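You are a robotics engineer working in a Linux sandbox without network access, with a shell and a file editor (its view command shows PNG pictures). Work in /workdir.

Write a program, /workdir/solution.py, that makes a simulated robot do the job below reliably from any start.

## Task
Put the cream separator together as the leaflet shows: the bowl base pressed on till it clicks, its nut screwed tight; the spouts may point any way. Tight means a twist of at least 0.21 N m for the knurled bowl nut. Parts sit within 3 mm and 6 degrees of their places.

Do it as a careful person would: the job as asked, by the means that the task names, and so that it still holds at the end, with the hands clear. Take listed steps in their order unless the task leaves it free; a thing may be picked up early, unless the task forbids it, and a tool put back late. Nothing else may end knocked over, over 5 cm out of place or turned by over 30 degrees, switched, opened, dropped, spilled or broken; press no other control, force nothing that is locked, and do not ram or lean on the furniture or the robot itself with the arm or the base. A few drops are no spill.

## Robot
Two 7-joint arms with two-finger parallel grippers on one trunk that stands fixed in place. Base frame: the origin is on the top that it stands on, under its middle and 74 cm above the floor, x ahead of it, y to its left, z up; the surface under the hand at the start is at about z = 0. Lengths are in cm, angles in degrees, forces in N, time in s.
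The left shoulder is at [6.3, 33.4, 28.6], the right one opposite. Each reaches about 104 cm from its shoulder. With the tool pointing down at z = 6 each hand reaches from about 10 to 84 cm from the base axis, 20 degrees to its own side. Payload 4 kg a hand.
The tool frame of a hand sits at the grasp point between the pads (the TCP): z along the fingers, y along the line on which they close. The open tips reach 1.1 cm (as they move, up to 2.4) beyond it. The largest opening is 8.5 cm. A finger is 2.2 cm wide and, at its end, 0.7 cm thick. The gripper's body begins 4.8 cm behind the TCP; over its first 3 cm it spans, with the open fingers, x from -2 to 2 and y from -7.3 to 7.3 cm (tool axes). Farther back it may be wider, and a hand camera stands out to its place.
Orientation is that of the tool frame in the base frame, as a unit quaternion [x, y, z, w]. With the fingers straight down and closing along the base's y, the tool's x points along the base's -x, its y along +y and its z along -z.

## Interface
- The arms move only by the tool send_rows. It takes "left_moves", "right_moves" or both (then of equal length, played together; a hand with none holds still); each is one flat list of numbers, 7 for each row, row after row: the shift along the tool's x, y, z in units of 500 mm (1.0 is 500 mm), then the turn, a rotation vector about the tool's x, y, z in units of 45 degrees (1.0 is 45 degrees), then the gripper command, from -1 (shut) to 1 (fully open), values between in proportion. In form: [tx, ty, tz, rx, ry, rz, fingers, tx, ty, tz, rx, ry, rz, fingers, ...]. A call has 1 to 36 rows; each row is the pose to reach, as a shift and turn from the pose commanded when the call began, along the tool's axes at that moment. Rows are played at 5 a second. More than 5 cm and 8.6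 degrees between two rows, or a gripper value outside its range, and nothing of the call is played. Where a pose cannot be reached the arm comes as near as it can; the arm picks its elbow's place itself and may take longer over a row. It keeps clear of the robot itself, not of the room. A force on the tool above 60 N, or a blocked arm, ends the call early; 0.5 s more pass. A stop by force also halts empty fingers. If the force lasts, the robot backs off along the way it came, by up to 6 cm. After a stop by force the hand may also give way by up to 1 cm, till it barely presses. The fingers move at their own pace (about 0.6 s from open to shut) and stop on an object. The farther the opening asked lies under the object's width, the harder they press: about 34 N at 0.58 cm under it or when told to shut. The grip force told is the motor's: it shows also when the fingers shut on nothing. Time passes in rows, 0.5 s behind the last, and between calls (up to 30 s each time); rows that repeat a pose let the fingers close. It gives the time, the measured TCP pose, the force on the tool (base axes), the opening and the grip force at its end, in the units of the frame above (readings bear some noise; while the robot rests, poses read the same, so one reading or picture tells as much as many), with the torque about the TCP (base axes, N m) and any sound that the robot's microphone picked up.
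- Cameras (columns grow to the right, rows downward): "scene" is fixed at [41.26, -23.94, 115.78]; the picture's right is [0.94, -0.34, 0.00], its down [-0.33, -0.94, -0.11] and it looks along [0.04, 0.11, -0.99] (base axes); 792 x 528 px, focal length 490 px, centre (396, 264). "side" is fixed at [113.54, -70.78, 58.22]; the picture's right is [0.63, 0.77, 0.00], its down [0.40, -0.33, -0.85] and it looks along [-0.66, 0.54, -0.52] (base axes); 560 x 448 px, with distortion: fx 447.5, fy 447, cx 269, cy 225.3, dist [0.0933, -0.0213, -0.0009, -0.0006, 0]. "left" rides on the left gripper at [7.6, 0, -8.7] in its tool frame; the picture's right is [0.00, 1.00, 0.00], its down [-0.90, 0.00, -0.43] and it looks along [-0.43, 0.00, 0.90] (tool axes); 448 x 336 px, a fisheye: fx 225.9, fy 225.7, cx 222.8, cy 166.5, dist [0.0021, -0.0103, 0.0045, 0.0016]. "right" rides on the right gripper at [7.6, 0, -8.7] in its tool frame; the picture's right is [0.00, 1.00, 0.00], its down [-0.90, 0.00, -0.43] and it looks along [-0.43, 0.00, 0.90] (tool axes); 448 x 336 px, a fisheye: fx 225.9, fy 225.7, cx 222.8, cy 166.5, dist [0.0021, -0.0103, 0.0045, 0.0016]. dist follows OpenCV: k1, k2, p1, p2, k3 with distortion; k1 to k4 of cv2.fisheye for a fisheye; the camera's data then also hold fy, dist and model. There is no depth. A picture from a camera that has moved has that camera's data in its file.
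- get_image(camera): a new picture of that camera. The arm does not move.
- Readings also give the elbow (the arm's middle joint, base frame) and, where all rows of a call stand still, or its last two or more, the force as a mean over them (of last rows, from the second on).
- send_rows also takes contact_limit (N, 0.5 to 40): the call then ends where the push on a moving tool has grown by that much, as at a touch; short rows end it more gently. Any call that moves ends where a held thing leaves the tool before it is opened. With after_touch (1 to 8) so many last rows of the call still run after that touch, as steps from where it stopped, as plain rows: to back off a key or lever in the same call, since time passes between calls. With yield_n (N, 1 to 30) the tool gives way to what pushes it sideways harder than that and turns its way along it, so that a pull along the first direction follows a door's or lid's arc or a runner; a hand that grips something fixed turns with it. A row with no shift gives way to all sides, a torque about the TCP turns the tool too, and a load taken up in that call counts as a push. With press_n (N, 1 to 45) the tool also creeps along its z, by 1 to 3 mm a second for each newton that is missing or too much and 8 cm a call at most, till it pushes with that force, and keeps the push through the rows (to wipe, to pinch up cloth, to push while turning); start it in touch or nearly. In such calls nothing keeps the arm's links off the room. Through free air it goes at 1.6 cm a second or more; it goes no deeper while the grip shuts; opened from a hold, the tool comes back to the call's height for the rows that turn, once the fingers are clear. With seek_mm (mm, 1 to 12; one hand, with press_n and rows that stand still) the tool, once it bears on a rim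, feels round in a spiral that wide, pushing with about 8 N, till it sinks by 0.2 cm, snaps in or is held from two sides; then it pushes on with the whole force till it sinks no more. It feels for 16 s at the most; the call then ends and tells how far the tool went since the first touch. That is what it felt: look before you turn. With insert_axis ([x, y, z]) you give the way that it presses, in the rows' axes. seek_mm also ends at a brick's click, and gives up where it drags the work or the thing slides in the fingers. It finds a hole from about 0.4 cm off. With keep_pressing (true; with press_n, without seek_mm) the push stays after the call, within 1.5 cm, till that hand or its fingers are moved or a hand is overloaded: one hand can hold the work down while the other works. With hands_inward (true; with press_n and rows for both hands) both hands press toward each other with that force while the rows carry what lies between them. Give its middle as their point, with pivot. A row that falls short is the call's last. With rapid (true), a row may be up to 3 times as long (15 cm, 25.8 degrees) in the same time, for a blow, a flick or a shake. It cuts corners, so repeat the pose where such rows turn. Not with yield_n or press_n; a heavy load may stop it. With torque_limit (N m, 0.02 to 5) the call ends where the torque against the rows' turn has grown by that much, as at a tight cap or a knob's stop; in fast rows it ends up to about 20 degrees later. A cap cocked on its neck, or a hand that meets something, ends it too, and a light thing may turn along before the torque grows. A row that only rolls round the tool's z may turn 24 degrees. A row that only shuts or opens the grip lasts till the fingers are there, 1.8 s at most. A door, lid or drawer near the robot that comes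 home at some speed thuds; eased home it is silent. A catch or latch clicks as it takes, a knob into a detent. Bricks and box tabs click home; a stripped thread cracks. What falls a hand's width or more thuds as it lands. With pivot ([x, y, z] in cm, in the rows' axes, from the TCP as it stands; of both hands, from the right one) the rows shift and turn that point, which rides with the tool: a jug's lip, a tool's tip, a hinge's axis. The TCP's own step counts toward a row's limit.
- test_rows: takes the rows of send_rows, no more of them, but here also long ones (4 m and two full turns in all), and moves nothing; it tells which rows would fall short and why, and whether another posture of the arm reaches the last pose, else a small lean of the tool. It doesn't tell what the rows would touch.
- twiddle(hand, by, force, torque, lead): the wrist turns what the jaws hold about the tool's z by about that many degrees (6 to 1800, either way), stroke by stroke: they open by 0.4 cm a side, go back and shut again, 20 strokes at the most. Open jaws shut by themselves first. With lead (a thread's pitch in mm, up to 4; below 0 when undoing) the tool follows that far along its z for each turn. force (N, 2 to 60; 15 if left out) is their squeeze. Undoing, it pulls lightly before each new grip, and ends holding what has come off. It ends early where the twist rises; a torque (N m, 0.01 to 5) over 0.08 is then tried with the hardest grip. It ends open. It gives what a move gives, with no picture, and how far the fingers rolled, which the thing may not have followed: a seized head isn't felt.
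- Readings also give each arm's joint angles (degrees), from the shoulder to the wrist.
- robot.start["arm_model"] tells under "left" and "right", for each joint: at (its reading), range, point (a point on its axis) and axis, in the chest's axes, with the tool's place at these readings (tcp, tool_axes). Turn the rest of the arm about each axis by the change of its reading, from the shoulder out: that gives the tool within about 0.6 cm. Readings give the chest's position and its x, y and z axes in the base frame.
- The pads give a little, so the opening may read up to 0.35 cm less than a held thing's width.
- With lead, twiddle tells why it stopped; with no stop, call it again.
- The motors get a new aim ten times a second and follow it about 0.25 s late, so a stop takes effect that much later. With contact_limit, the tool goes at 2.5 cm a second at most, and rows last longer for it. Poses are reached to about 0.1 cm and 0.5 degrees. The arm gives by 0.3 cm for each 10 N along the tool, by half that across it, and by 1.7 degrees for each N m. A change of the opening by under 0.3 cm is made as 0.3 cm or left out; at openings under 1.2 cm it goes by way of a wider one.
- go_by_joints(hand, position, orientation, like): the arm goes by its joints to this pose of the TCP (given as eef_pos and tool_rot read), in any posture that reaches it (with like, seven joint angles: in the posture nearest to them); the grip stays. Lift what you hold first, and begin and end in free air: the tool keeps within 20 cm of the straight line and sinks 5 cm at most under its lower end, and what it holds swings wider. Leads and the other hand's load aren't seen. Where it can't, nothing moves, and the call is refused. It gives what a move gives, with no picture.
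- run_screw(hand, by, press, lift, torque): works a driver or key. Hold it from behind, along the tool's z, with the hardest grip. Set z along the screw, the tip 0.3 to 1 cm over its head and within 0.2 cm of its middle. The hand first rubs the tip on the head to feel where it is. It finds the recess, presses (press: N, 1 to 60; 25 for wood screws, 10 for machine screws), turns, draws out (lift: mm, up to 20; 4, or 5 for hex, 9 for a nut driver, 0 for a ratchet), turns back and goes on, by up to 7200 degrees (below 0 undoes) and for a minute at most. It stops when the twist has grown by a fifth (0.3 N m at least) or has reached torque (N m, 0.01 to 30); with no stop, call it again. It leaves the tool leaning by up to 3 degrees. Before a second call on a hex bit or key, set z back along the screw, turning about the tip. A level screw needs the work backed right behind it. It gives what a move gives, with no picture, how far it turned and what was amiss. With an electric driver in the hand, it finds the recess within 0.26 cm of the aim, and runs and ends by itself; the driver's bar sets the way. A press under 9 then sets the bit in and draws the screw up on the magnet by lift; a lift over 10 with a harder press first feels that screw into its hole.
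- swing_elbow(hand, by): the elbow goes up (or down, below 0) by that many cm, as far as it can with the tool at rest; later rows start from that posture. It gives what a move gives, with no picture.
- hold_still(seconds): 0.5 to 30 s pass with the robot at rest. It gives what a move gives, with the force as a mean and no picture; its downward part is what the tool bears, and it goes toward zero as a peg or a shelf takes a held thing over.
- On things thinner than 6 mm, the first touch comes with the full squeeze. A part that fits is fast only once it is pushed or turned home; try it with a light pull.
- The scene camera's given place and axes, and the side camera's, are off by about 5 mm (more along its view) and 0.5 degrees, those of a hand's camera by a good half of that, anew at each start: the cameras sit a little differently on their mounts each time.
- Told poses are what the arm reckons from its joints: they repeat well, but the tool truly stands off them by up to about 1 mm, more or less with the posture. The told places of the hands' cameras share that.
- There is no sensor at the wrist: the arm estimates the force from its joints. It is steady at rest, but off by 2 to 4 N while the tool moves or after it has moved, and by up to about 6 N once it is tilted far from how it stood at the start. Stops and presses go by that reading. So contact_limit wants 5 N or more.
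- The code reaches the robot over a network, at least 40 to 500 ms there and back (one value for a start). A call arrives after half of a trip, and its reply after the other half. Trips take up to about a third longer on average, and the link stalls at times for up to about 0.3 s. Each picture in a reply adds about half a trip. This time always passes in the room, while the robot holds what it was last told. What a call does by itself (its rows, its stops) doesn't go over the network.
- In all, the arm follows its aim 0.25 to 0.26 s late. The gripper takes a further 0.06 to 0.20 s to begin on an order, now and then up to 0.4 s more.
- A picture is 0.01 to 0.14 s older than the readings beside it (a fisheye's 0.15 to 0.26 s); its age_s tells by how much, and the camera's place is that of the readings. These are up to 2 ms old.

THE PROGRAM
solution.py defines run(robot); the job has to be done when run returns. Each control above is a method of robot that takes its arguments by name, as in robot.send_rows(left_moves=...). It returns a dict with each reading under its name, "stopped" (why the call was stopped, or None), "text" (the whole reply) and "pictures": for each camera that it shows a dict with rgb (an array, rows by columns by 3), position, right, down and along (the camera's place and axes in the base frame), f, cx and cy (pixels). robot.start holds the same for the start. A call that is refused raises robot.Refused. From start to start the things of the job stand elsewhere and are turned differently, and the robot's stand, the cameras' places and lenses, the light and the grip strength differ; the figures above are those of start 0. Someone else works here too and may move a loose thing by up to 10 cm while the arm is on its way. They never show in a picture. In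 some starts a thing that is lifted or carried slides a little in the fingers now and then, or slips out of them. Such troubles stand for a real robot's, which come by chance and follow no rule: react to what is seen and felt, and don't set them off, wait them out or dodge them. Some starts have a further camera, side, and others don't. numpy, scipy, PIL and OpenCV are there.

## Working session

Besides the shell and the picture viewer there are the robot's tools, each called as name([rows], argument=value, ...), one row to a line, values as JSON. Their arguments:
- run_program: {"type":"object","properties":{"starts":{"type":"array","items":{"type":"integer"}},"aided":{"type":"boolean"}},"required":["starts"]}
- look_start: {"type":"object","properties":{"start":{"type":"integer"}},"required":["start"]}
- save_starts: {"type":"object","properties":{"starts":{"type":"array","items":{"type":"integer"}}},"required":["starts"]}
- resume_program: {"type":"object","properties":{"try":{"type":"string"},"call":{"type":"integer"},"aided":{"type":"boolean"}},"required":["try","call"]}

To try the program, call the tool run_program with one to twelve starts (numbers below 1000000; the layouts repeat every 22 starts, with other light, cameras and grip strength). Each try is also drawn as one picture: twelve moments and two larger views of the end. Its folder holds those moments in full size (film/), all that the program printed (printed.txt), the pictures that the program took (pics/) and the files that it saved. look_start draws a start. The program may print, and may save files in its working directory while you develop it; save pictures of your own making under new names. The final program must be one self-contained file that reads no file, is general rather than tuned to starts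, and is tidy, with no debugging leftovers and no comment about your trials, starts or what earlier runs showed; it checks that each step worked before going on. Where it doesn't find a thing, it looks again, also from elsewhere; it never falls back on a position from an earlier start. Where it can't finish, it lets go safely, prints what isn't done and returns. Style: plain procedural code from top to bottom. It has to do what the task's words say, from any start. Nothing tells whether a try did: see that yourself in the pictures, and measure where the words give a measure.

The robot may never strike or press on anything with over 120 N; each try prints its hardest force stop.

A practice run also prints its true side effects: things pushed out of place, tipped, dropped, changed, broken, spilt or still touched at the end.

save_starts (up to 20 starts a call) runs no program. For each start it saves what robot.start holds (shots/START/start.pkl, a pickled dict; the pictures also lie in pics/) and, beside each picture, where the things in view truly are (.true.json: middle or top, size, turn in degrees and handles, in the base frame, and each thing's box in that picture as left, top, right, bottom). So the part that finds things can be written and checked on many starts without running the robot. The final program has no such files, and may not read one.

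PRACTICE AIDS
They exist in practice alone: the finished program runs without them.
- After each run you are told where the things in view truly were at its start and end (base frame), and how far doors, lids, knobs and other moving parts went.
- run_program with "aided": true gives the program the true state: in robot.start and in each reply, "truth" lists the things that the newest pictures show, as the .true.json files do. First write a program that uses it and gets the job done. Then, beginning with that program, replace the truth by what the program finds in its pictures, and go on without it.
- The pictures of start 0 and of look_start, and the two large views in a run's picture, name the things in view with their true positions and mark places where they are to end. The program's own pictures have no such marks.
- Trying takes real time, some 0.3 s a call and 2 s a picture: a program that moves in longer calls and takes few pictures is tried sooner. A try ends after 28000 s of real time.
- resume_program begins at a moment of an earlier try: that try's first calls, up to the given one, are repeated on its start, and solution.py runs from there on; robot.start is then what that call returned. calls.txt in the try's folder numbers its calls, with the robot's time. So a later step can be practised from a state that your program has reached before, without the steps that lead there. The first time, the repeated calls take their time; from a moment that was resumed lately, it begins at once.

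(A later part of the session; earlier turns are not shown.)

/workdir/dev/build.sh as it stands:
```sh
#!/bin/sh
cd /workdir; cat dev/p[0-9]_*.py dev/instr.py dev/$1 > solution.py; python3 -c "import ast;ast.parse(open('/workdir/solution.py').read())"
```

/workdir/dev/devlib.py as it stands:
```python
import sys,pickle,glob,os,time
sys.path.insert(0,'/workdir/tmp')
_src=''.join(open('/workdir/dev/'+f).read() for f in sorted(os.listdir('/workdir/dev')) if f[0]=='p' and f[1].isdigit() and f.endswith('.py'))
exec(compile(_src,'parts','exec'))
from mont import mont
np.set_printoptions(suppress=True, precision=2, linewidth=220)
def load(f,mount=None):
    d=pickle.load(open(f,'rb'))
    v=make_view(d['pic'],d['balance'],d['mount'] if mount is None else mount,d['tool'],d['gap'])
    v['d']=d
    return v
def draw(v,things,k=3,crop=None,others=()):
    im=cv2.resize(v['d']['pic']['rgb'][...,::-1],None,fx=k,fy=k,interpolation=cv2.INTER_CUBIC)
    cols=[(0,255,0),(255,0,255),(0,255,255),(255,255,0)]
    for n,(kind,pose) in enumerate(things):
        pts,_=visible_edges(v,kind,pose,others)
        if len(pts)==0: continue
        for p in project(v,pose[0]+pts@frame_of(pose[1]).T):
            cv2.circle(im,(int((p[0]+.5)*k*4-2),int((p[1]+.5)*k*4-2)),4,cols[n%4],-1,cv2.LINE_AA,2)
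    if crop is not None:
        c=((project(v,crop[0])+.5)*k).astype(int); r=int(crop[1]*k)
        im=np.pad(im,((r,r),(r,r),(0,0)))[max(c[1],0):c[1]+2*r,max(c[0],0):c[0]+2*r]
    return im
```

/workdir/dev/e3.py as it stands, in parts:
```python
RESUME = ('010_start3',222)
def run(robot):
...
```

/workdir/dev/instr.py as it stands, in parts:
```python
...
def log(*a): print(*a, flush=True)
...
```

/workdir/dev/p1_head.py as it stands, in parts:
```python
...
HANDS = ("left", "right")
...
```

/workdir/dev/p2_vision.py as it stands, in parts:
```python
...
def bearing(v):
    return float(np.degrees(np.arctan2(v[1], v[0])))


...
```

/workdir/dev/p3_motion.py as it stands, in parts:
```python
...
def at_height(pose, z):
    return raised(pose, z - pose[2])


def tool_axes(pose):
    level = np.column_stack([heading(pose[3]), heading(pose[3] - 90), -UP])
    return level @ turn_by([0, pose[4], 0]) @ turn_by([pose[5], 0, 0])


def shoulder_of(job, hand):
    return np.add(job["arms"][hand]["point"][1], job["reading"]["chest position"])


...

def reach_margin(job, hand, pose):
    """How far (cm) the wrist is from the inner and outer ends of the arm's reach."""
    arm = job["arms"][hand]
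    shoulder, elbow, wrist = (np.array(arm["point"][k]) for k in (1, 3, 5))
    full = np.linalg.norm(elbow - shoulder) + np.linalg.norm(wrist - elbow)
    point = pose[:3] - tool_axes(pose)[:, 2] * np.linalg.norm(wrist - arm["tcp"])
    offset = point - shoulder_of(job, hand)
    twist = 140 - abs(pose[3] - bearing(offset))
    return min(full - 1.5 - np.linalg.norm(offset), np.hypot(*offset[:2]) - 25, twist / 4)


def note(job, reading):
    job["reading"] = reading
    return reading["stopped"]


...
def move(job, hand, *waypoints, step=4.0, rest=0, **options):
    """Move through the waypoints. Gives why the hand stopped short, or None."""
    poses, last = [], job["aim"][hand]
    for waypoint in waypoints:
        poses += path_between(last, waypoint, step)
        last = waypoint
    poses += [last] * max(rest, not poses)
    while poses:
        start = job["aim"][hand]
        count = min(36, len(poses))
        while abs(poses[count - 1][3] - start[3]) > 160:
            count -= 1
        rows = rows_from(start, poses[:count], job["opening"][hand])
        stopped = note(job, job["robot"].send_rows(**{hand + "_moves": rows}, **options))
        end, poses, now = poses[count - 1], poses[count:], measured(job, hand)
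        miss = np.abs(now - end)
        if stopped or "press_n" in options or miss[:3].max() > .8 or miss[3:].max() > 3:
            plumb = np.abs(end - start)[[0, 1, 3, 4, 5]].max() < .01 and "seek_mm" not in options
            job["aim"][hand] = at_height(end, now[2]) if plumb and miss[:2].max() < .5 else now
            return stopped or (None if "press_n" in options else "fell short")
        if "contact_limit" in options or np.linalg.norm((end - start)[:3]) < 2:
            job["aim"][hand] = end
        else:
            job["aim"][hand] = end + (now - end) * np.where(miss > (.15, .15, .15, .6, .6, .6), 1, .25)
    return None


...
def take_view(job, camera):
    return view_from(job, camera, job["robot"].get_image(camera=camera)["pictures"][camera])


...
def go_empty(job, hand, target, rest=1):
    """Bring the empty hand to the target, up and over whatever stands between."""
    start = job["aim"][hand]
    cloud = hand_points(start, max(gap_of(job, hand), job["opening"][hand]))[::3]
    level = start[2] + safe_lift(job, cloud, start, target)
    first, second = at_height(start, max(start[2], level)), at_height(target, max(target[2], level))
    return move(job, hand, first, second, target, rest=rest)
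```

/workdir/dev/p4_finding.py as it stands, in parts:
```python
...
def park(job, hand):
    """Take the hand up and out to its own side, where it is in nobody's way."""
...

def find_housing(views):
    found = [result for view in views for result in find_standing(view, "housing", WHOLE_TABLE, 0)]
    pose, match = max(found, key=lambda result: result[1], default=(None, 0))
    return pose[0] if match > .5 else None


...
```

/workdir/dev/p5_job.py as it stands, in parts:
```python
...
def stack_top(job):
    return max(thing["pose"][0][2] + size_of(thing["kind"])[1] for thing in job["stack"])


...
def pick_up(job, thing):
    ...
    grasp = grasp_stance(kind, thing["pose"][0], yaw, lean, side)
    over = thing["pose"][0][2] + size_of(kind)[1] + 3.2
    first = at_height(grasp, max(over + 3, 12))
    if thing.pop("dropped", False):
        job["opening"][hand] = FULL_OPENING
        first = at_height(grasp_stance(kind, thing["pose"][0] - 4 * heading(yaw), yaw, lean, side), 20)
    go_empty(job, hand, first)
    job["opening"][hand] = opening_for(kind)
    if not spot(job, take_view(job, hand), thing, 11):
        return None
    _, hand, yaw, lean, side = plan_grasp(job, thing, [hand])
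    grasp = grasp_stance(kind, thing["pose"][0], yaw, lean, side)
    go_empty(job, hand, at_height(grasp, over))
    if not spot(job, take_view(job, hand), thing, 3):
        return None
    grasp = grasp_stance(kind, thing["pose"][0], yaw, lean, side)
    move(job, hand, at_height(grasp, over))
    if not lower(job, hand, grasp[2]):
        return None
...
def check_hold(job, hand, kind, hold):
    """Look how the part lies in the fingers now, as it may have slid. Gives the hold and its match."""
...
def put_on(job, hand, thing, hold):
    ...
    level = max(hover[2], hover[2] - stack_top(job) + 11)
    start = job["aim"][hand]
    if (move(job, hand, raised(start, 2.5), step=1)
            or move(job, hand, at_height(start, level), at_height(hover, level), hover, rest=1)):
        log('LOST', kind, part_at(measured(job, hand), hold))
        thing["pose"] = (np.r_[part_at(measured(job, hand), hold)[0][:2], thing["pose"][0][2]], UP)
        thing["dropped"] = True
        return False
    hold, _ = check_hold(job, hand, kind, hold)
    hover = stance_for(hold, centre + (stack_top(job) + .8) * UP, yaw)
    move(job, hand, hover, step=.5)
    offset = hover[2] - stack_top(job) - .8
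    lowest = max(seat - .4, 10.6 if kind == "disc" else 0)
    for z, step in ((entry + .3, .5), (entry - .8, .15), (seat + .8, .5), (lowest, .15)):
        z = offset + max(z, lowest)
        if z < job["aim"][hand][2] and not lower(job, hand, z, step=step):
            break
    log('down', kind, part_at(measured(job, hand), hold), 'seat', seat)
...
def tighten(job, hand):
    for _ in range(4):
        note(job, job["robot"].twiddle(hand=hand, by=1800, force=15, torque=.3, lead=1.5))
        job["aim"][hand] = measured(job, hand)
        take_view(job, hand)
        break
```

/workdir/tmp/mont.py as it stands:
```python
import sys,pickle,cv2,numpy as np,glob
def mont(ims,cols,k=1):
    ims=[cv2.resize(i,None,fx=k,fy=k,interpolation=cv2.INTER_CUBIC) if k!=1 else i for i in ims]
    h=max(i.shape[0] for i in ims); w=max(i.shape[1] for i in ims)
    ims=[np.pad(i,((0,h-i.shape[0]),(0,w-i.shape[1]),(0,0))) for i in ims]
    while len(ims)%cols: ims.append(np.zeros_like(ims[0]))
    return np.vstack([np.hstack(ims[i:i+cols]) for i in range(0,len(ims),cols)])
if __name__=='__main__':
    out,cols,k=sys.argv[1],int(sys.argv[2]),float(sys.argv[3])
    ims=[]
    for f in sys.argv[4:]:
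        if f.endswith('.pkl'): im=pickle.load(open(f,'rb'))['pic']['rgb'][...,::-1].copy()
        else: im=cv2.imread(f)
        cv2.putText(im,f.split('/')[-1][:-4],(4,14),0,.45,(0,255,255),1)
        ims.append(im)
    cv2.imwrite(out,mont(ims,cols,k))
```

```bash
cd /workdir; cat runs/011_start3/printed.txt | cut -c1-250 | head -60; python3 -c "
import pickle
j=pickle.load(open('runs/011_start3/job265.pkl','rb')); print(j['reading']['text']); print(j['aim'])"
```

```text
== checkpoint 222 ['disc']
  #223 t=346.2 r [37.35 -7.61 13.81 37.69  3.01  0.67] F [0.4, 0.6, 1.5] T [-0.17, 0.01, 0.07] gap 4.12 0.1 
  #225 t=348.4 r [ 33.72 -12.6    6.56  36.83   0.04   0.11] F [2.0, 1.5, -0.6] T [-0.3, 0.27, -0.1] gap 4.12 0.1 
  #227 t=349.6 r [ 33.73 -12.59   6.56  36.83   0.04   0.11] F [2.0, 1.5, -0.6] T [-0.3, 0.27, -0.09] gap 4.12 0.1 
  #228 t=351.5 r [ 33.77 -12.64   4.31  36.83   0.04   0.11] F [-0.9, 0.5, 1.8] T [-0.14, -0.32, -0.09] gap 4.12 0.1 
  #230 t=353.3 r [ 33.77 -12.65   4.32  37.34  -0.04   0.25] F [-1.6, -0.8, 2.4] T [-0.04, -0.28, -0.07] gap 2.68 33.7 
gripped necked disc [ 33.73 -12.67   0.  ] [ 33.74 -12.71   0.  ] 0.7817729514377424
  #232 t=355.1 r [ 33.8  -12.62   6.78  37.34   0.04   0.11] F [-0.5, -0.5, -1.2] T [-0.01, -0.11, -0.12] gap 2.68 33.6 
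  #233 t=359.0 r [41.13 20.06 22.26 56.72 -0.19  0.36] F [-0.1, -0.9, -0.6] T [0.1, -0.03, -0.03] gap 2.68 33.7 
hold necked disc (array([-0.06,  0.05,  4.32]), array([-0., -0., -1.])) (array([-0.06,  0.04,  3.85]), array([ 0.14, -0.  , -0.99])) 0.7852857940076812
  #235 t=361.0 r [40.9  19.57 21.13 56.69  7.97  0.52] F [-0.2, 2.2, -0.2] T [-0.29, -0.04, 0.02] gap 2.68 33.3 
  #236 t=362.7 r [40.85 19.64 19.1  56.69  7.97  0.52] F [-1.0, -0.2, -0.6] T [0.01, -0.19, 0.01] gap 2.68 33.9 
  #237 t=365.1 r [40.88 19.64 17.98 56.69  7.97  0.52] F [0.2, 1.0, 0.2] T [-0.19, 0.05, 0.02] gap 2.68 33.6 
  #238 t=366.8 r [40.93 19.58 15.95 56.69  7.97  0.52] F [-1.7, -0.9, 2.4] T [0.06, -0.29, -0.06] gap 2.68 33.5 
  #239 t=369.5 r [40.91 19.62 14.73 56.69  7.97  0.52] F [0.0, 0.3, 1.3] T [-0.07, 0.02, 0.0] gap 2.68 33.9 
down necked disc (array([41.17, 20.01, 10.91]), array([ 0., -0.,  1.])) seat 11.4
hold necked disc (array([-0.06,  0.04,  3.85]), array([ 0.14, -0.  , -0.99])) (array([-0.05,  0.06,  3.95]), array([ 0.11, -0.  , -0.99])) 0.6869157504728319
  #241 t=371.3 r [40.85 19.61 14.74 56.71  7.96  0.26] F [0.1, -0.7, -0.7] T [0.02, 0.01, -0.01] gap 4.2 0.0 
  #242 t=373.0 r [40.88 19.66 19.94 56.71  7.96  0.26] F [0.7, 0.6, -0.2] T [-0.1, 0.19, 0.02] gap 4.2 0.1 
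placed necked disc [ 0.39  0.26 10.24] [-0.02  0.03  1.  ] 0.4731234591055398
== checkpoint 243 ['necked disc']
  #244 t=377.1 r [ 32.32 -25.72  13.99  16.44  -0.     0.  ] F [0.2, -1.0, 0.8] T [0.18, 0.03, 0.07] gap 5.2 0.0 
  #246 t=378.7 r [ 32.17 -25.69  11.02  16.44  -0.     0.  ] F [1.0, -0.2, 0.9] T [-0.11, 0.15, -0.01] gap 5.2 0.1 
  #248 t=380.1 r [ 32.18 -25.69  11.03  16.91  -0.02  -0.11] F [0.3, 0.9, 0.5] T [-0.28, 0.07, -0.06] gap 5.2 0.1 
  #249 t=382.0 r [ 32.11 -25.69   8.5   16.91  -0.13  -0.1 ] F [0.3, 0.4, 0.2] T [-0.03, -0.14, -0.08] gap 5.2 0.0 
  #251 t=384.1 r [ 32.2  -25.72   8.49  16.91  -0.     0.  ] F [0.3, -1.0, 0.2] T [0.08, -0.18, -0.08] gap 3.56 34.0 
gripped hood [ 32.17 -25.74   0.  ] [ 32.18 -25.74   0.  ] 0.8773463715340278
  #253 t=385.9 r [ 32.26 -25.72  11.02  16.8   -0.     0.  ] F [-0.5, 0.2, -0.4] T [0.0, -0.1, -0.12] gap 3.56 33.6 
  #254 t=390.4 r [41.01 20.08 26.49 56.97  0.1  -0.05] F [1.3, -0.3, -1.6] T [0.05, 0.24, 0.07] gap 3.52 32.6 
hold hood (array([-0.03,  0.02,  8.49]), array([ 0.,  0., -1.])) (array([-0.08,  0.07,  8.48]), array([ 0.01,  0.  , -1.  ])) 0.8273820070135416
  #256 t=391.9 r [41.04 19.94 25.81 56.87 -0.    0.  ] F [-0.7, -0.5, -1.3] T [-0.01, -0.14, -0.04] gap 3.52 33.0 
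  #257 t=394.1 r [41.01 19.99 22.25 56.97 -0.1   0.05] F [-0.7, 0.5, -1.1] T [-0.19, -0.23, -0.01] gap 3.52 32.5 
  #258 t=396.6 r [41.02 20.03 21.09 56.97 -0.05 -0.1 ] F [0.3, -0.2, -0.5] T [-0.21, 0.03, -0.09] gap 3.52 32.9 
  #259 t=399.3 r [41.12 20.01 16.91 56.97 -0.05 -0.1 ] F [1.3, -0.7, -0.4] T [-0.1, 0.25, -0.06] gap 3.52 32.6 
  #260 t=401.7 r [41.01 20.02 16.34 56.97 -0.05 -0.1 ] F [0.8, -0.5, 3.3] T [-0.05, 0.11, -0.06] gap 3.52 32.7 ['stopped in row 9 (right hand): touch']
  #261 t=403.7 r [41.03 20.04 16.34 56.97 -0.05 -0.1 ] F [0.8, 0.2, 4.0] T [-0.18, 0.16, -0.1] gap 3.52 32.5 ['stopped in row 5 (right hand): touch']
down hood (array([41.04, 19.99,  7.85]), array([-0.,  0.,  1.])) seat 7.7
hold hood (array([-0.03,  0.02,  8.49]), array([ 0.,  0., -1.])) (array([-0.02,  0.01,  9.15]), array([-0.05,  0.  , -1.  ])) 0.5295441200254292
  #263 t=405.6 r [41.03 20.04 16.33 56.97 -0.05 -0.1 ] F [1.1, 0.8, 3.3] T [-0.21, 0.14, -0.1] gap 5.24 0.1 
  #264 t=406.9 r [41.   19.98 20.01 56.97 -0.    0.  ] F [0.8, 1.1, 0.0] T [-0.28, -0.05, -0.02] gap 5.24 0.1 
placed hood [-0.08  0.17  7.75] [ 0.   -0.03  1.  ] 0.4558545454791865
== checkpoint 265 ['hood']
  #266 t=409.3 l [40.61 57.57 42.   35.02  0.25  0.04] F [0.3, -0.7, 0.9] T [0.05, 0.06, -0.04] gap 8.52 0.1 ['right hand out of reach, approached as far as the arm can: row 5 (row 5: joint 4, 6 at its end (1 is at the shoulder); short by 1.5 cm and 
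  #267 t=413.0 l [ 57.31  17.49  14.85 -15.63  -0.13   0.1 ] F [1.0, 0.3, 0.9] T [0.03, 0.21, -0.05] gap 4.28 0.1 ['left hand out of reach, approached as far as the arm can: row 15 (row 15: the arm would meet the other arm; short by 3.5 cm and 3.0 de
  #269 t=414.3 l [ 57.28  17.38  14.63 -15.51  -0.14   0.21] F [1.2, 0.2, 0.4] T [0.06, 0.33, -0.05] gap 4.28 0.1 ['left hand out of reach, approached as far as the arm can: row 1 (row 1: the arm would meet the other arm; short by 1.7 cm and 1.0 degr
  #271 t=415.6 l [ 57.29  17.39  14.67 -15.51  -0.14   0.21] F [1.3, 0.1, 0.5] T [0.03, 0.34, -0.07] gap 4.28 0.2 ['left hand out of reach, approached as far as the arm can: row 1 (row 1: the arm would meet the other arm; short by 1.9 cm and 1.0 degr
  #272 t=416.6 l [ 57.39  17.38  14.58 -15.51  -0.14   0.21] F [0.7, -0.4, 0.8] T [0.09, 0.15, -0.04] gap 4.28 0.1 ['left hand out of reach, approached as far as the arm can: row 2 (row 2: the arm would meet the other arm; short by 0.6 cm and 0.0 deg
no hold
time_s: 406.9
left_eef_pos: [40.61, 57.57, 42.0]
left_tool_rot: [0.954, 0.301, 0.002, -0.001]
left_force: [0.2, -0.7, 0.9]
left_wrist_torque: [0.07, 0.06, -0.05]
left_finger_gap: 8.52
left_gripper_force: 0.1
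left_joint angles: [98.3, -33.9, 91.5, 69.4, 35.6, 105.9, -30.2]
left_elbow: [10.5, 55.51, 63.91]
right_eef_pos: [41.0, 19.98, 20.01]
right_tool_rot: [0.879, 0.477, 0.0, 0.0]
right_force: [0.8, 1.1, 0.0]
right_wrist_torque: [-0.28, -0.05, -0.02]
right_finger_gap: 5.24
right_gripper_force: 0.1
right_joint angles: [48.5, 52.2, -22.6, 47.3, 17.9, 83.0, -8.0]
right_elbow: [28.39, -8.59, 54.5]
right joints allow a turn about the tool's z of: [180.0, -200.0]
chest position: [0.01, 0.0, 28.59]
chest axes: [[1.0, 0.0, 0.0], [0.0, 1.0, 0.0], [0.0, 0.0, 1.0]]
{'left': array([4.06100000e+01, 5.75700000e+01, 4.20000000e+01, 3.50223021e+01,
       2.52950946e-01, 4.03075232e-02]), 'right': array([41.03496324, 19.99730023, 20.0025    , 56.90990924,  0.        ,
        0.        ])}
```

View /workdir/runs/011_start3/film.png

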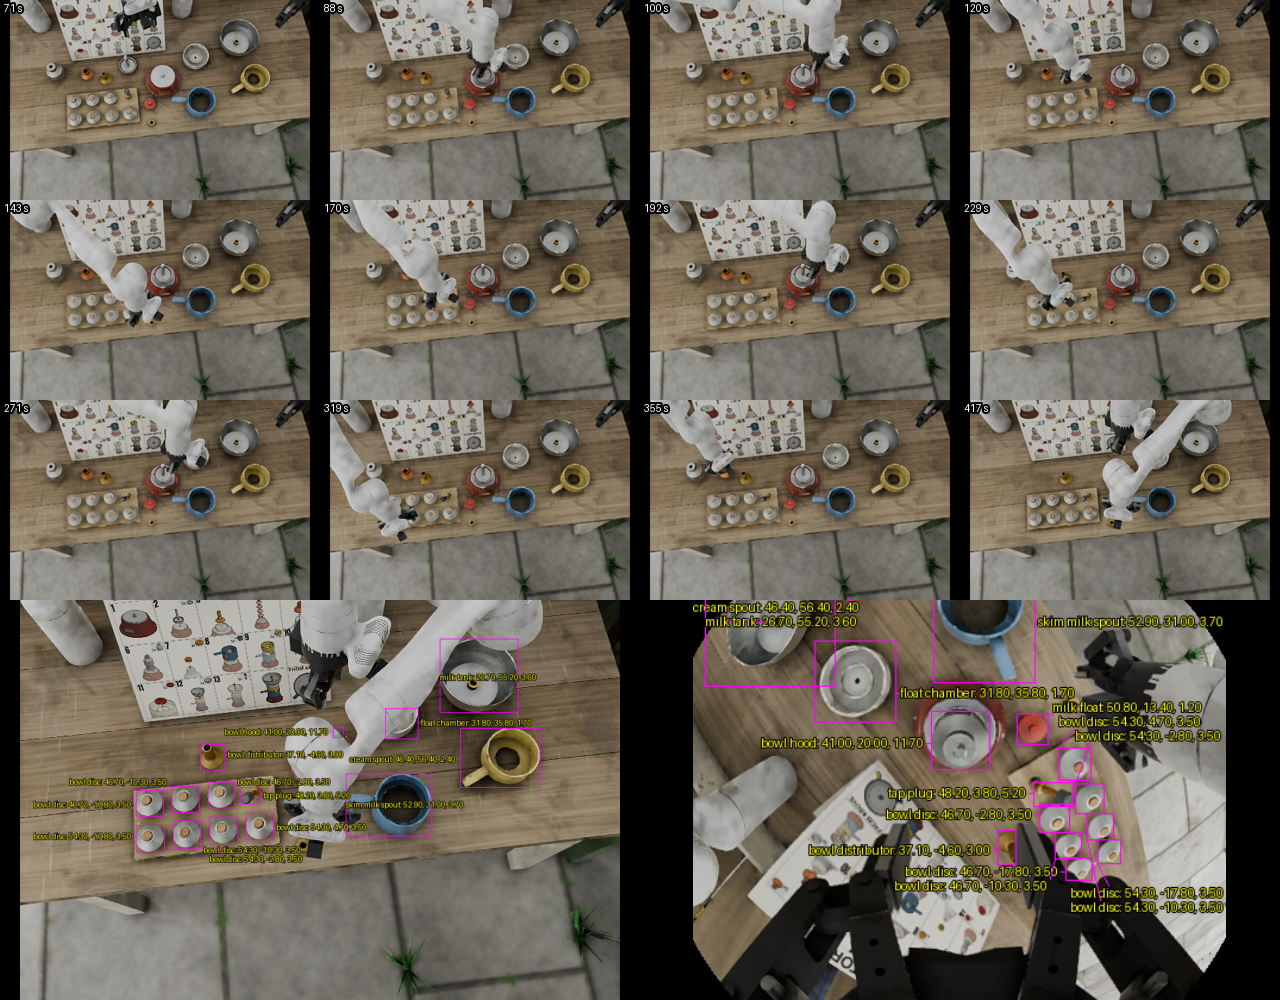

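```bash
cd /workdir; python3 - <<'E'
exec(open('/workdir/dev/devlib.py').read())
ims=[]
for n,kind,hold in (('231','necked disc',([-0.06,  0.05,  4.32],[0,0,-1])),('234','necked disc',([-0.06,  0.04,  3.85],[.14,0,-.99])),('240','necked disc',([-0.06,  0.04,  3.85],[.14,0,-.99])),('252','hood',([-0.03,  0.02,  8.49],[0,0,-1])),('255','hood',([-0.03,  0.02,  8.49],[0,0,-1])),('262','hood',([-0.03,  0.02,  8.49],[0,0,-1]))):
    v=load(glob.glob('runs/011_start3/v%s*'%n)[0])
    t,R=v['tool']
    pose=(t+R@hold[0],R@np.array(hold[1],float))
    ims.append(draw(v,[(kind,pose)],4,(t+R@[0,0,3],75)))
cv2.imwrite('tmp/m.png',mont(ims,3))
E
```

```text
(no output)
```

View /workdir/tmp/m.png

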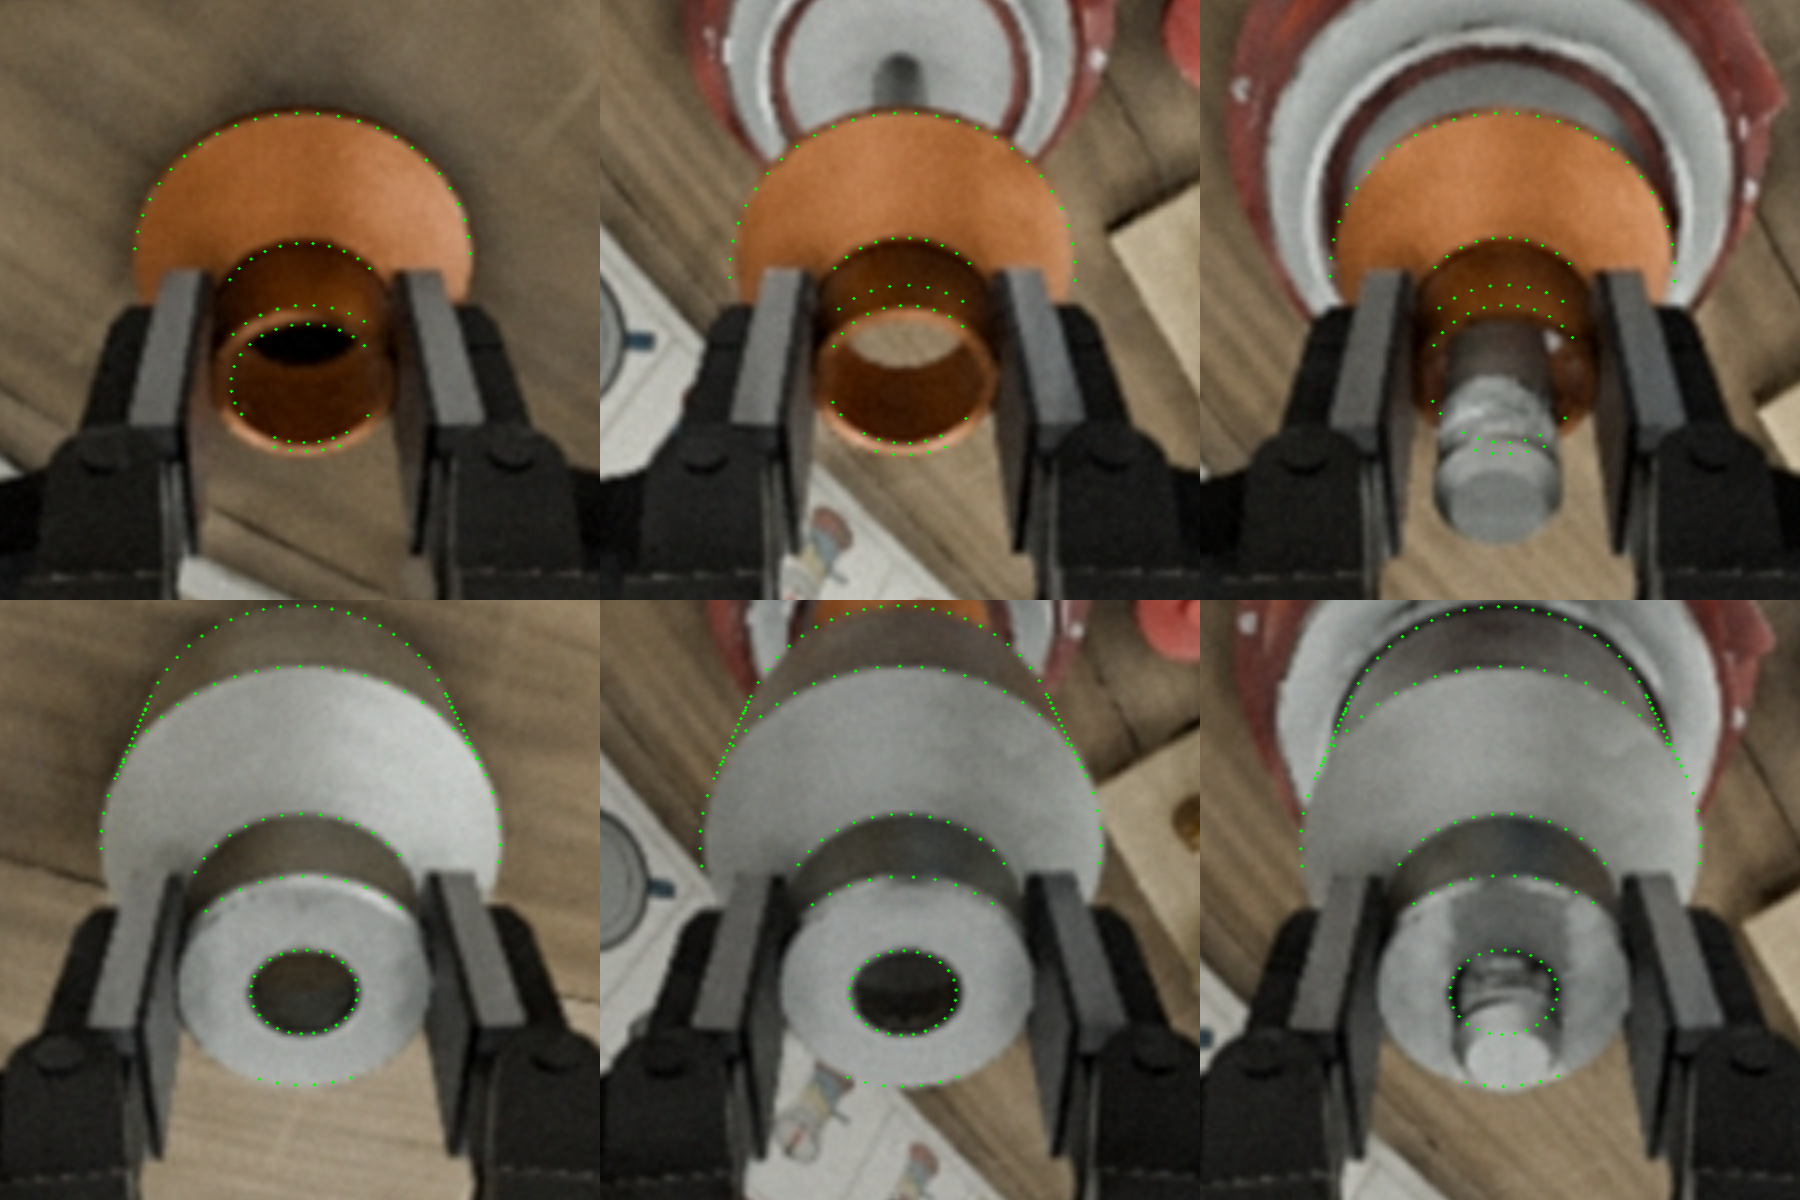

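```bash
cd /workdir; python3 - <<'E'
p=open('dev/p3_motion.py').read()
a=p.index('def reach_margin'); b=p.index('def note')
p=p[:a]+'''def wrist_offset(job, hand, pose):
    """From the shoulder to the wrist at this stance, and how far that can be at most."""
    arm = job["arms"][hand]
    shoulder, elbow, wrist = (np.array(arm["point"][k]) for k in (1, 3, 5))
    point = pose[:3] - tool_axes(pose)[:, 2] * np.linalg.norm(wrist - arm["tcp"])
    return (point - shoulder_of(job, hand),
            np.linalg.norm(elbow - shoulder) + np.linalg.norm(wrist - elbow) - 1.5)


def reach_margin(job, hand, pose):
    """How far (cm) the wrist is from the inner and outer ends of the arm's reach."""
    offset, full = wrist_offset(job, hand, pose)
    twist = 140 - abs(pose[3] - bearing(offset))
    return min(full - np.linalg.norm(offset), np.hypot(*offset[:2]) - 25, twist / 4)


def within_reach(job, hand, pose):
    """The stance, shifted level as far as the arm's reach makes it necessary."""
    offset, full = wrist_offset(job, hand, pose)
    radius = np.hypot(*offset[:2])
    allowed = np.clip(radius, 24, np.sqrt(max(full ** 2 - offset[2] ** 2, 25 ** 2)))
    return pose + (*(offset[:2] * (allowed / radius - 1)), 0, 0, 0, 0)


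'''+p[b:]
p=p.replace('''    return move(job, hand, first, second, target, rest=rest)''','''    return move(job, hand, *(within_reach(job, hand, pose) for pose in (first, second, target)), rest=rest)''')
open('dev/p3_motion.py','w').write(p)
p=open('dev/p4_finding.py').read()
a=p.index('    start = job["aim"][hand]\n    if np.linalg.norm(start - home)'); b=p.index('def find_housing')
p=p[:a]+'''    for _ in range(3):
        start = job["aim"][hand]
        if np.linalg.norm(start - home) < 3:
            return True
        clear = at_height(start, max(start[2], stack_top(job) + 4))
        move(job, hand, *(within_reach(job, hand, pose)
                          for pose in (clear, at_height(start, max(start[2], 36)))), home)
    return False


def take_turn(job, hand):
    """Let this hand work, once the other is out of the way."""
    parked = park(job, HANDS[hand == "left"])
    job["hand"] = hand
    return parked


'''+p[b:]
open('dev/p4_finding.py','w').write(p)
p=open('dev/p5_job.py').read()
p=p.replace("    hold, _ = check_hold(job, hand, kind, hold)\n","    seen, match = check_hold(job, hand, kind, hold)\n    if seen[0][2] - hold[0][2] > .6 and match > .7: hold = seen\n")
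p=p.replace("by=1800, force=15, torque=.3, lead=1.5","by=1800, force=15, torque=.3, lead=2")
p=p.replace('''        take_view(job, hand)
        break
''','''        take_view(job, hand)
        if 'no stop' not in job['reading']['text']: break
''')
open('dev/p5_job.py','w').write(p)
p=open('dev/instr.py').read()
p=p.replace("    return v\n","""    if r.get('truth') and camera in HANDS and v['tool'] is not None and job['opening'][camera]<.1:
        t,R=v['tool']
        near=min(r['truth'],key=lambda x:np.linalg.norm(np.array(x['centre'])-t))
        log('   truth in tool',near['name'],(np.array(near['centre'])-t)@R,'tilt',near['tilt'],near['centre'])
    return v
""")
open('dev/instr.py','w').write(p)
e=open('dev/e3.py').read()
e=e.replace("RESUME = ('010_start3',222)","RESUME = None").replace('STOP=12','STOP=19')
open('dev/e3.py','w').write(e)
E
dev/build.sh e3.py
```

```text
(no output)
```

run_program(starts=[0,2,4], aided=true)

```text
start 0: the program ran to its end; ended at 136 s after 73 calls; force stops 0; side effects: none; picture: runs/012_start0/film.png
truly, at the start (base frame, cm): bowl distributor middle [55.2, -34.8, 3.0], turned 139.0 degrees; bowl disc middle [79.2, -30.7, 3.5], turned 135.0 degrees; bowl disc middle [73.9, -25.4, 3.5], turned 135.0 degrees; bowl disc middle [68.6, -20.1, 3.5], turned 135.0 degrees; bowl disc middle [63.3, -14.8, 3.5], turned 135.0 degrees; bowl disc middle [73.9, -36.1, 3.5], turned 135.0 degrees; bowl disc middle [68.6, -30.8, 3.5], turned 135.0 degrees; bowl disc middle [63.3, -25.5, 3.5], turned 135.0 degrees; necked disc middle [61.1, -40.5, 1.7], turned 148.0 degrees; bowl hood middle [72.5, -48.3, 3.9], turned 142.0 degrees; skim milk spout middle [44.8, 4.3, 3.7], turned -51.0 degrees; cream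 spout middle [26.9, 21.4, 2.4], turned -48.0 degrees; float chamber middle [25.1, -5.0, 1.7], turned 129.0 degrees; milk float middle [55.6, -10.7, 1.2], turned 139.0 degrees; milk tank middle [13.6, 9.5, 3.6], turned 146.0 degrees; tap plug middle [57.9, -20.2, 5.1], turned 135.0 degrees
truly, at the end (base frame, cm): bowl distributor middle [52.2, -40.5, 3.0], turned 147.0 degrees; bowl disc middle [79.2, -30.7, 3.5], turned 135.0 degrees; bowl disc middle [73.9, -25.4, 3.5], turned 135.0 degrees; bowl disc middle [68.6, -20.1, 3.5], turned 135.0 degrees; bowl disc middle [63.3, -14.8, 3.5], turned 135.0 degrees; bowl disc middle [73.9, -36.1, 3.5], turned 135.0 degrees; bowl disc middle [68.6, -30.8, 3.5], turned 135.0 degrees; bowl disc middle [63.3, -25.5, 3.5], turned 135.0 degrees; necked disc middle [61.1, -40.5, 1.7], turned 148.0 degrees; bowl hood middle [72.5, -48.3, 3.9], turned 142.0 degrees; skim milk spout middle [44.8, 4.3, 3.7], turned -51.0 degrees; cream spout middle [26.9, 21.4, 2.4], turned -48.0 degrees; float chamber middle [25.1, -5.0, 1.7], turned 129.0 degrees; milk float middle [55.6, -10.7, 1.2], turned 139.0 degrees; milk tank middle [13.6, 9.5, 3.6], turned 146.0 degrees; tap plug middle [57.9, -20.2, 5.1], turned 135.0 degrees
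 43.24 -13.38  14.57  28.35   0.14   0.08] F [-1.7, 0.3, 1.8] T [0.19, -0.05, 0.01] gap 1.39 33.6 
  #53 t=112.5 r [ 43.24 -13.39  14.58  28.35   0.22  -0.06] F [-0.8, 0.7, -1.8] T [0.11, -0.05, -0.01] gap 1.39 34.0 ['stopped in row 4 (right hand): touch']
down base (array([ 43.25, -13.39,   6.63]), array([-0., -0.,  1.])) seat 6.45
  #54 t=116.1 r [ 43.47 -13.29  12.96  28.38   0.58  -0.03] F [-1.7, -0.2, 21.8] T [-0.22, 0.16, 0.1] gap 1.36 33.8 ['heard: snap']
pressed base (array([ 43.52, -13.26,   5.01]), array([-0.01, -0.  ,  1.  ])) seat 6.45
   truth in tool milk float [11.78  3.48 11.88] tilt 0 [55.6, -10.7, 1.2]
hold base (array([-0.02, -0.01,  7.95]), array([ 0.,  0., -1.])) (array([-0.4 , -0.03,  6.66]), array([ 0.02,  0.  , -1.  ])) 0.8694268328064365
  #56 t=118.1 r [ 43.48 -13.27  12.79  28.49   0.58  -0.03] F [-0.5, 1.5, 1.2] T [-0.09, 0.0, 0.06] gap 2.81 0.1 
  #57 t=119.9 r [ 43.23 -13.39  19.03  28.38  -0.11   0.03] F [-0.4, 2.0, -0.9] T [-0.08, 0.03, -0.05] gap 2.81 0.0 
placed base [-0.02 -0.06  6.47] [0.01 0.02 1.  ] 0.8264265586831846
== checkpoint 58 ['base']
  #59 t=123.1 r [ 55.33 -34.63  12.14  -1.37  -0.23   0.11] F [0.5, 0.8, -0.9] T [0.13, 0.19, 0.03] gap 3.51 0.0 
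  #61 t=124.5 r [ 55.29 -34.77   9.18  -1.37  -0.12   0.11] F [-1.9, 1.8, -0.3] T [-0.12, -0.13, -0.11] gap 3.51 0.1 
  #63 t=125.5 r [ 55.3  -34.77   9.19  -1.26  -0.12   0.11] F [-2.0, 2.0, -0.4] T [-0.15, -0.15, -0.09] gap 3.51 0.1 
  #64 t=127.7 r [ 55.38 -34.74   5.82  -1.37  -0.12   0.11] F [-0.6, 2.3, 1.7] T [-0.11, 0.03, 0.03] gap 3.51 0.1 
  #66 t=129.3 r [ 55.35 -34.75   5.78  -1.38   0.23   0.  ] F [0.3, 2.4, -0.7] T [-0.17, 0.14, -0.03] gap 1.97 34.0 
   truth in tool bowl distributor [-0.06 -0.05  2.78] tilt 0 [55.3, -34.7, 3.0]
gripped distributor [ 55.34 -34.78   0.  ] [ 55.31 -34.76   0.  ] 0.6963221683395794
  #68 t=130.9 r [ 55.37 -34.73   8.33  -1.37   0.23  -0.11] F [1.2, 0.5, -2.4] T [0.08, 0.32, -0.09] gap 1.97 33.7 
  #69 t=132.3 r [ 55.34 -34.8   21.01  -1.37   0.35  -0.11] F [-1.3, 0.4, -1.9] T [0.15, -0.02, -0.12] gap 0.0 26.3 ['stopped in row 4 (right hand): the held thing left the tool; the commanded pose is now the measured one']
LOST distributor (array([ 55.31, -34.82,  15.23]), array([-0.,  0.,  1.]))
  #70 t=133.6 r [ 51.27 -34.74  20.    -1.38   0.11   0.12] F [-0.7, 2.1, 0.2] T [-0.02, 0.04, -0.08] gap 8.53 0.0 
  #72 t=135.6 r [ 55.15 -34.64   9.17  -1.26  -0.23  -0.  ] F [-0.4, 0.5, 0.6] T [0.14, -0.04, -0.01] gap 3.48 0.1 
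no hold

start 2: the program ran to its end; ended at 335 s after 196 calls; force stops 0; side effects: none; picture: runs/012_start2/film.png
truly, at the start (base frame, cm): bowl distributor middle [30.4, -44.7, 3.0], turned 89.0 degrees; bowl disc middle [49.3, -62.7, 3.5], turned 90.0 degrees; bowl disc middle [49.3, -55.2, 3.5], turned 90.0 degrees; bowl disc middle [49.3, -47.7, 3.5], turned 90.0 degrees; bowl disc middle [49.3, -40.2, 3.5], turned 90.0 degrees; bowl disc middle [41.7, -62.7, 3.5], turned 90.0 degrees; bowl disc middle [41.7, -55.2, 3.5], turned 90.0 degrees; bowl disc middle [41.7, -47.7, 3.5], turned 90.0 degrees; necked disc middle [29.0, -57.0, 1.7], turned 95.0 degrees; bowl hood middle [32.7, -65.9, 3.9], turned 93.0 degrees; skim milk spout middle [49.6, -13.6, 3.7], turned -103.0 degrees; cream spout middle [45.4, 7.6, 2.4], turned -94.0 degrees; float chamber middle [26.3, -12.0, 1.7], turned 106.0 degrees; milk float middle [45.4, -32.4, 1.2], turned 90.0 degrees; milk tank middle [23.0, 12.0, 3.6], turned 83.0 degrees; tap plug middle [41.7, -40.2, 5.1], turned 90.0 degrees
truly, at the end (base frame, cm): bowl distributor middle [35.9, -24.6, 9.4], turned 122.0 degrees; bowl disc middle [49.3, -62.7, 3.5], turned 90.0 degrees; bowl disc middle [36.0, -24.7, 11.9], turned 158.0 degrees; bowl disc middle [41.5, -33.0, 0.9], turned -55.0 degrees; bowl disc middle [35.8, -24.4, 11.5], turned 51.0 degrees; bowl disc middle [41.6, -62.9, 3.9], turned 98.0 degrees; bowl disc middle [47.1, -32.0, 1.6], turned -60.0 degrees; bowl disc middle [35.1, -36.9, 1.5], turned 92.0 degrees; necked disc middle [29.0, -57.0, 1.7], turned 95.0 degrees; bowl hood middle [32.7, -65.9, 3.9], turned 93.0 degrees; skim milk spout middle [49.6, -13.6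, 3.7], turned -102.0 degrees; cream spout middle [45.4, 7.6, 2.4], turned -94.0 degrees; float chamber middle [26.3, -12.0, 1.7], turned 106.0 degrees; milk float middle [46.4, -32.3, 1.2], turned 92.0 degrees; milk tank middle [23.0, 12.0, 3.6], turned 83.0 degrees; tap plug middle [41.7, -40.2, 5.1], turned 90.0 degrees
30.0 ['stopped in row 4 (right hand): touch']
down disc (array([ 36.07, -25.09,  11.62]), array([-0., -0.,  1.])) seat 9.95
   truth in tool bowl disc [-0.08 -0.09  0.53] tilt 2 [36.1, -25.0, 12.6]
hold disc (array([-0.14, -0.  ,  1.51]), array([ 0.,  0., -1.])) (array([-0.15, -0.01,  1.53]), array([-0.02, -0.01, -1.  ])) 0.9248428356926842
  #184 t=308.7 r [ 36.2  -25.06  13.12  15.74   0.11  -0.02] F [4.7, -0.9, 0.4] T [0.2, 0.44, -0.14] gap 6.83 0.1 
  #185 t=310.5 r [ 36.18 -25.1   20.13  15.74   0.23  -0.03] F [1.8, -0.4, -0.4] T [0.05, 0.24, -0.04] gap 6.83 0.1 
placed disc [ 0.08 -0.14  9.79] [-0.02  0.    1.  ] 0.48562838581132006
== checkpoint 186 ['disc']
  #187 t=313.9 r [ 41.39 -60.51  18.07 -35.89  -0.    -0.36] F [0.8, 0.2, -1.9] T [-0.1, 0.08, 0.1] gap 6.83 0.0 ['right hand out of reach, approached as far as the arm can: row 10 (row 10: joint 1 at its end (1 is at the shoulder); short by 0.6 cm and 1.0 degrees)']
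  #189 t=315.1 r [ 41.43 -60.53  17.1  -34.8   -0.04  -0.25] F [1.6, -1.1, -0.5] T [0.01, 0.21, -0.18] gap 6.83 0.1 ['right hand out of reach, approached as far as the arm can: row 1 (row 1: joint 1 at its end (1 is at the shoulder); short by 0.8 cm and 1.0 degrees)']
  #191 t=316.2 r [ 41.56 -60.55  16.74 -34.33   0.35  -0.73] F [1.0, 0.2, -0.1] T [-0.08, 0.0, 0.11] gap 6.83 0.0 ['right hand out of reach, approached as far as the arm can: row 1 (row 1: joint 1 at its end (1 is at the shoulder); short by 1.3 cm and 1.0 degrees)']
  #192 t=319.7 r [ 41.68 -60.42  11.69 -33.82   1.07  -0.75] F [1.1, -0.1, -0.7] T [-0.16, -0.02, 0.03] gap 6.83 0.0 ['right hand out of reach, approached as far as the arm can: row 12 (row 12: joint 1 at its end (1 is at the shoulder); short by 0.6 cm and 0.0 degrees)']
  #193 t=327.7 r [ 41.93 -60.28   6.93 -33.24   0.99  -0.9 ] F [3.7, 1.6, -0.7] T [-0.36, 0.48, -0.12] gap 6.83 0.1 ['right hand out of reach, approached as far as the arm can: row 34 (row 34: joint 1 at its end (1 is at the shoulder); short by 0.3 cm and 1.0 degrees)']
  #194 t=330.5 r [ 41.84 -60.38   5.99 -33.34   0.98  -1.26] F [2.4, -0.2, 1.7] T [-0.11, 0.38, -0.07] gap 6.89 1.2 ['stopped in row 11 (right hand): touch']
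  #195 t=332.8 r [ 41.94 -60.34   5.44 -33.34   1.26  -1.42] F [3.2, -0.5, 0.6] T [-0.12, 0.4, -0.04] gap 6.89 1.2 ['stopped in row 8 (right hand): touch']
  #196 t=334.6 r [ 41.93 -60.28   5.47 -33.59   1.08  -1.59] F [2.5, -0.9, 2.8] T [-0.17, 0.36, -0.06] gap 6.92 1.2 ['stopped in row 6 (right hand): touch']
no hold

start 4: the program ran to its end; ended at 639 s after 356 calls; force stops 0; side effects: none; picture: runs/012_start4/film.png
truly, at the start (base frame, cm): bowl distributor middle [55.6, -35.7, 3.0], turned 123.0 degrees; bowl disc middle [79.2, -30.7, 3.5], turned 135.0 degrees; bowl disc middle [73.9, -25.4, 3.5], turned 135.0 degrees; bowl disc middle [68.6, -20.1, 3.5], turned 135.0 degrees; bowl disc middle [63.3, -14.8, 3.5], turned 135.0 degrees; bowl disc middle [73.9, -36.1, 3.5], turned 135.0 degrees; bowl disc middle [68.6, -30.8, 3.5], turned 135.0 degrees; bowl disc middle [63.3, -25.5, 3.5], turned 135.0 degrees; necked disc middle [62.0, -41.1, 1.7], turned 159.0 degrees; bowl hood middle [76.9, -46.5, 3.9], turned 113.0 degrees; skim milk spout middle [44.9, 2.8, 3.7], turned -45.0 degrees; cream spout middle [30.8, 16.5, 2.4], turned -45.0 degrees; float chamber middle [26.2, -3.8, 1.7], turned 132.0 degrees; milk float middle [53.6, -8.9, 1.2], turned 135.0 degrees; milk tank middle [13.2, 10.4, 3.6], turned 137.0 degrees; tap plug middle [58.0, -20.2, 5.1], turned 135.0 degrees
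truly, at the end (base frame, cm): bowl distributor middle [43.1, -13.5, 10.7], turned 154.0 degrees; bowl disc middle [43.1, -13.4, 11.8], turned 162.0 degrees; bowl disc middle [43.1, -13.5, 10.8], turned 171.0 degrees; bowl disc middle [43.1, -13.5, 9.8], turned 164.0 degrees; bowl disc middle [43.1, -13.5, 8.8], turned 177.0 degrees; bowl disc middle [43.1, -13.5, 11.3], turned 164.0 degrees; bowl disc middle [43.1, -13.5, 10.3], turned 161.0 degrees; bowl disc middle [43.1, -13.5, 9.3], turned 164.0 degrees; necked disc middle [43.0, -13.4, 13.0], turned -165.0 degrees; bowl hood middle [43.1, -13.4, 11.6], turned 151.0 degrees; skim milk spout middle [42.9, -16.5, 9.3], turned -94.0 degrees; cream spout middle [43.5, -16.5, 14.8], turned -83.0 degrees; float chamber middle [43.2, -13.4, 18.5], turned 105.0 degrees; milk float middle [53.6, -8.9, 1.2], turned 135.0 degrees; milk tank middle [13.2, 10.4, 3.6], turned 137.0 degrees; tap plug middle [58.0, -20.2, 5.1], turned 135.0 degrees
 55.79 -0.05 -0.1 ] F [-0.8, 1.0, -0.9] T [-0.34, -0.24, 0.03] gap 2.0 0.1 
  #335 t=611.0 r [30.72 -6.92  6.58 55.79 -0.05 -0.1 ] F [-0.4, 1.1, 1.3] T [-0.32, -0.04, 0.14] gap 2.0 0.1 
  #337 t=612.4 r [30.62 -6.92  6.58 55.79 -0.05 -0.1 ] F [-0.9, 0.8, 0.8] T [-0.22, -0.12, 0.18] gap 2.0 0.0 
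  #338 t=614.7 r [30.65 -6.97  3.6  55.79 -0.    0.  ] F [-0.2, 0.6, 0.6] T [-0.17, -0.15, 0.15] gap 2.0 0.0 
  #340 t=616.6 r [30.66 -6.96  3.64 55.79 -0.05 -0.1 ] F [-0.5, 0.2, 2.2] T [-0.2, -0.09, 0.13] gap 0.45 40.8 
   truth in tool float chamber [ 0.08 -5.33  1.93] tilt 0 [26.3, -3.9, 1.7]
gripped float chamber [26.2  -3.95  0.  ] [26.27 -4.04  0.  ] 0.8296337732564796
  #342 t=618.5 r [30.65 -6.93  6.14 55.79  0.15 -0.21] F [0.7, -0.8, -0.7] T [0.06, -0.03, -0.03] gap 0.45 40.9 
  #343 t=621.9 r [ 45.74 -18.2   22.26  28.49  -0.     0.  ] F [0.5, 0.3, -1.3] T [-0.26, -0.04, 0.16] gap 0.45 40.6 
   truth in tool float chamber [ 0.06 -5.43  1.96] tilt 0 [43.2, -13.4, 20.3]
hold float chamber (array([-0.04, -5.28,  3.63]), array([-0.,  0., -1.])) (array([-0.01, -5.27,  3.57]), array([ 0.01,  0.  , -1.  ])) 0.860715684223923
  #345 t=623.4 r [ 45.73 -18.18  21.62  28.49  -0.     0.  ] F [-0.4, 0.0, 0.1] T [-0.19, -0.2, 0.27] gap 0.45 41.1 
  #346 t=624.3 r [ 45.75 -18.16  21.16  28.49   0.11  -0.03] F [-1.3, -0.3, 0.9] T [-0.09, -0.31, 0.24] gap 0.45 41.0 
  #347 t=626.8 r [ 45.72 -18.2   20.33  28.6    0.11   0.44] F [0.4, -0.7, 5.3] T [0.06, 0.17, 0.22] gap 0.45 40.6 
  #348 t=628.0 r [ 45.75 -18.22  20.27  28.71   0.17   0.67] F [-0.6, -1.4, 9.2] T [0.24, 0.25, 0.27] gap 0.45 40.7 
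down float chamber (array([ 43.17, -13.57,  16.7 ]), array([ 0.  , -0.01,  1.  ])) seat 16.7
   truth in tool float chamber [ 0.03 -5.34  1.83] tilt 2 [43.2, -13.5, 18.5]
hold float chamber (array([-0.04, -5.28,  3.63]), array([-0.,  0., -1.])) (array([-0.05, -5.32,  3.5 ]), array([ 0.01,  0.02, -1.  ])) 0.813843213027177
  #350 t=630.5 r [ 45.74 -18.23  20.3   28.71   0.17   0.67] F [1.3, -0.9, 1.7] T [0.03, 0.12, 0.2] gap 2.0 0.0 
  #351 t=631.8 r [ 45.66 -18.15  23.56  28.24   0.06   0.22] F [-0.3, 1.9, -0.8] T [-0.35, -0.11, -0.01] gap 2.0 0.0 
placed float chamber [-0.   -0.04 16.77] [0.01 0.   1.  ] 0.8473870880014001
== checkpoint 352 ['float chamber']
  #353 t=635.4 r [53.6  -9.   11.98 42.45  0.07 -0.15] F [-0.5, 0.9, 0.2] T [-0.15, -0.31, 0.13] gap 3.0 0.0 
  #355 t=638.8 r [53.69 -9.13  5.46 12.29 -0.11  0.01] F [2.4, -1.4, -1.0] T [0.13, 0.26, 0.22] gap 3.0 0.0 
no hold
```

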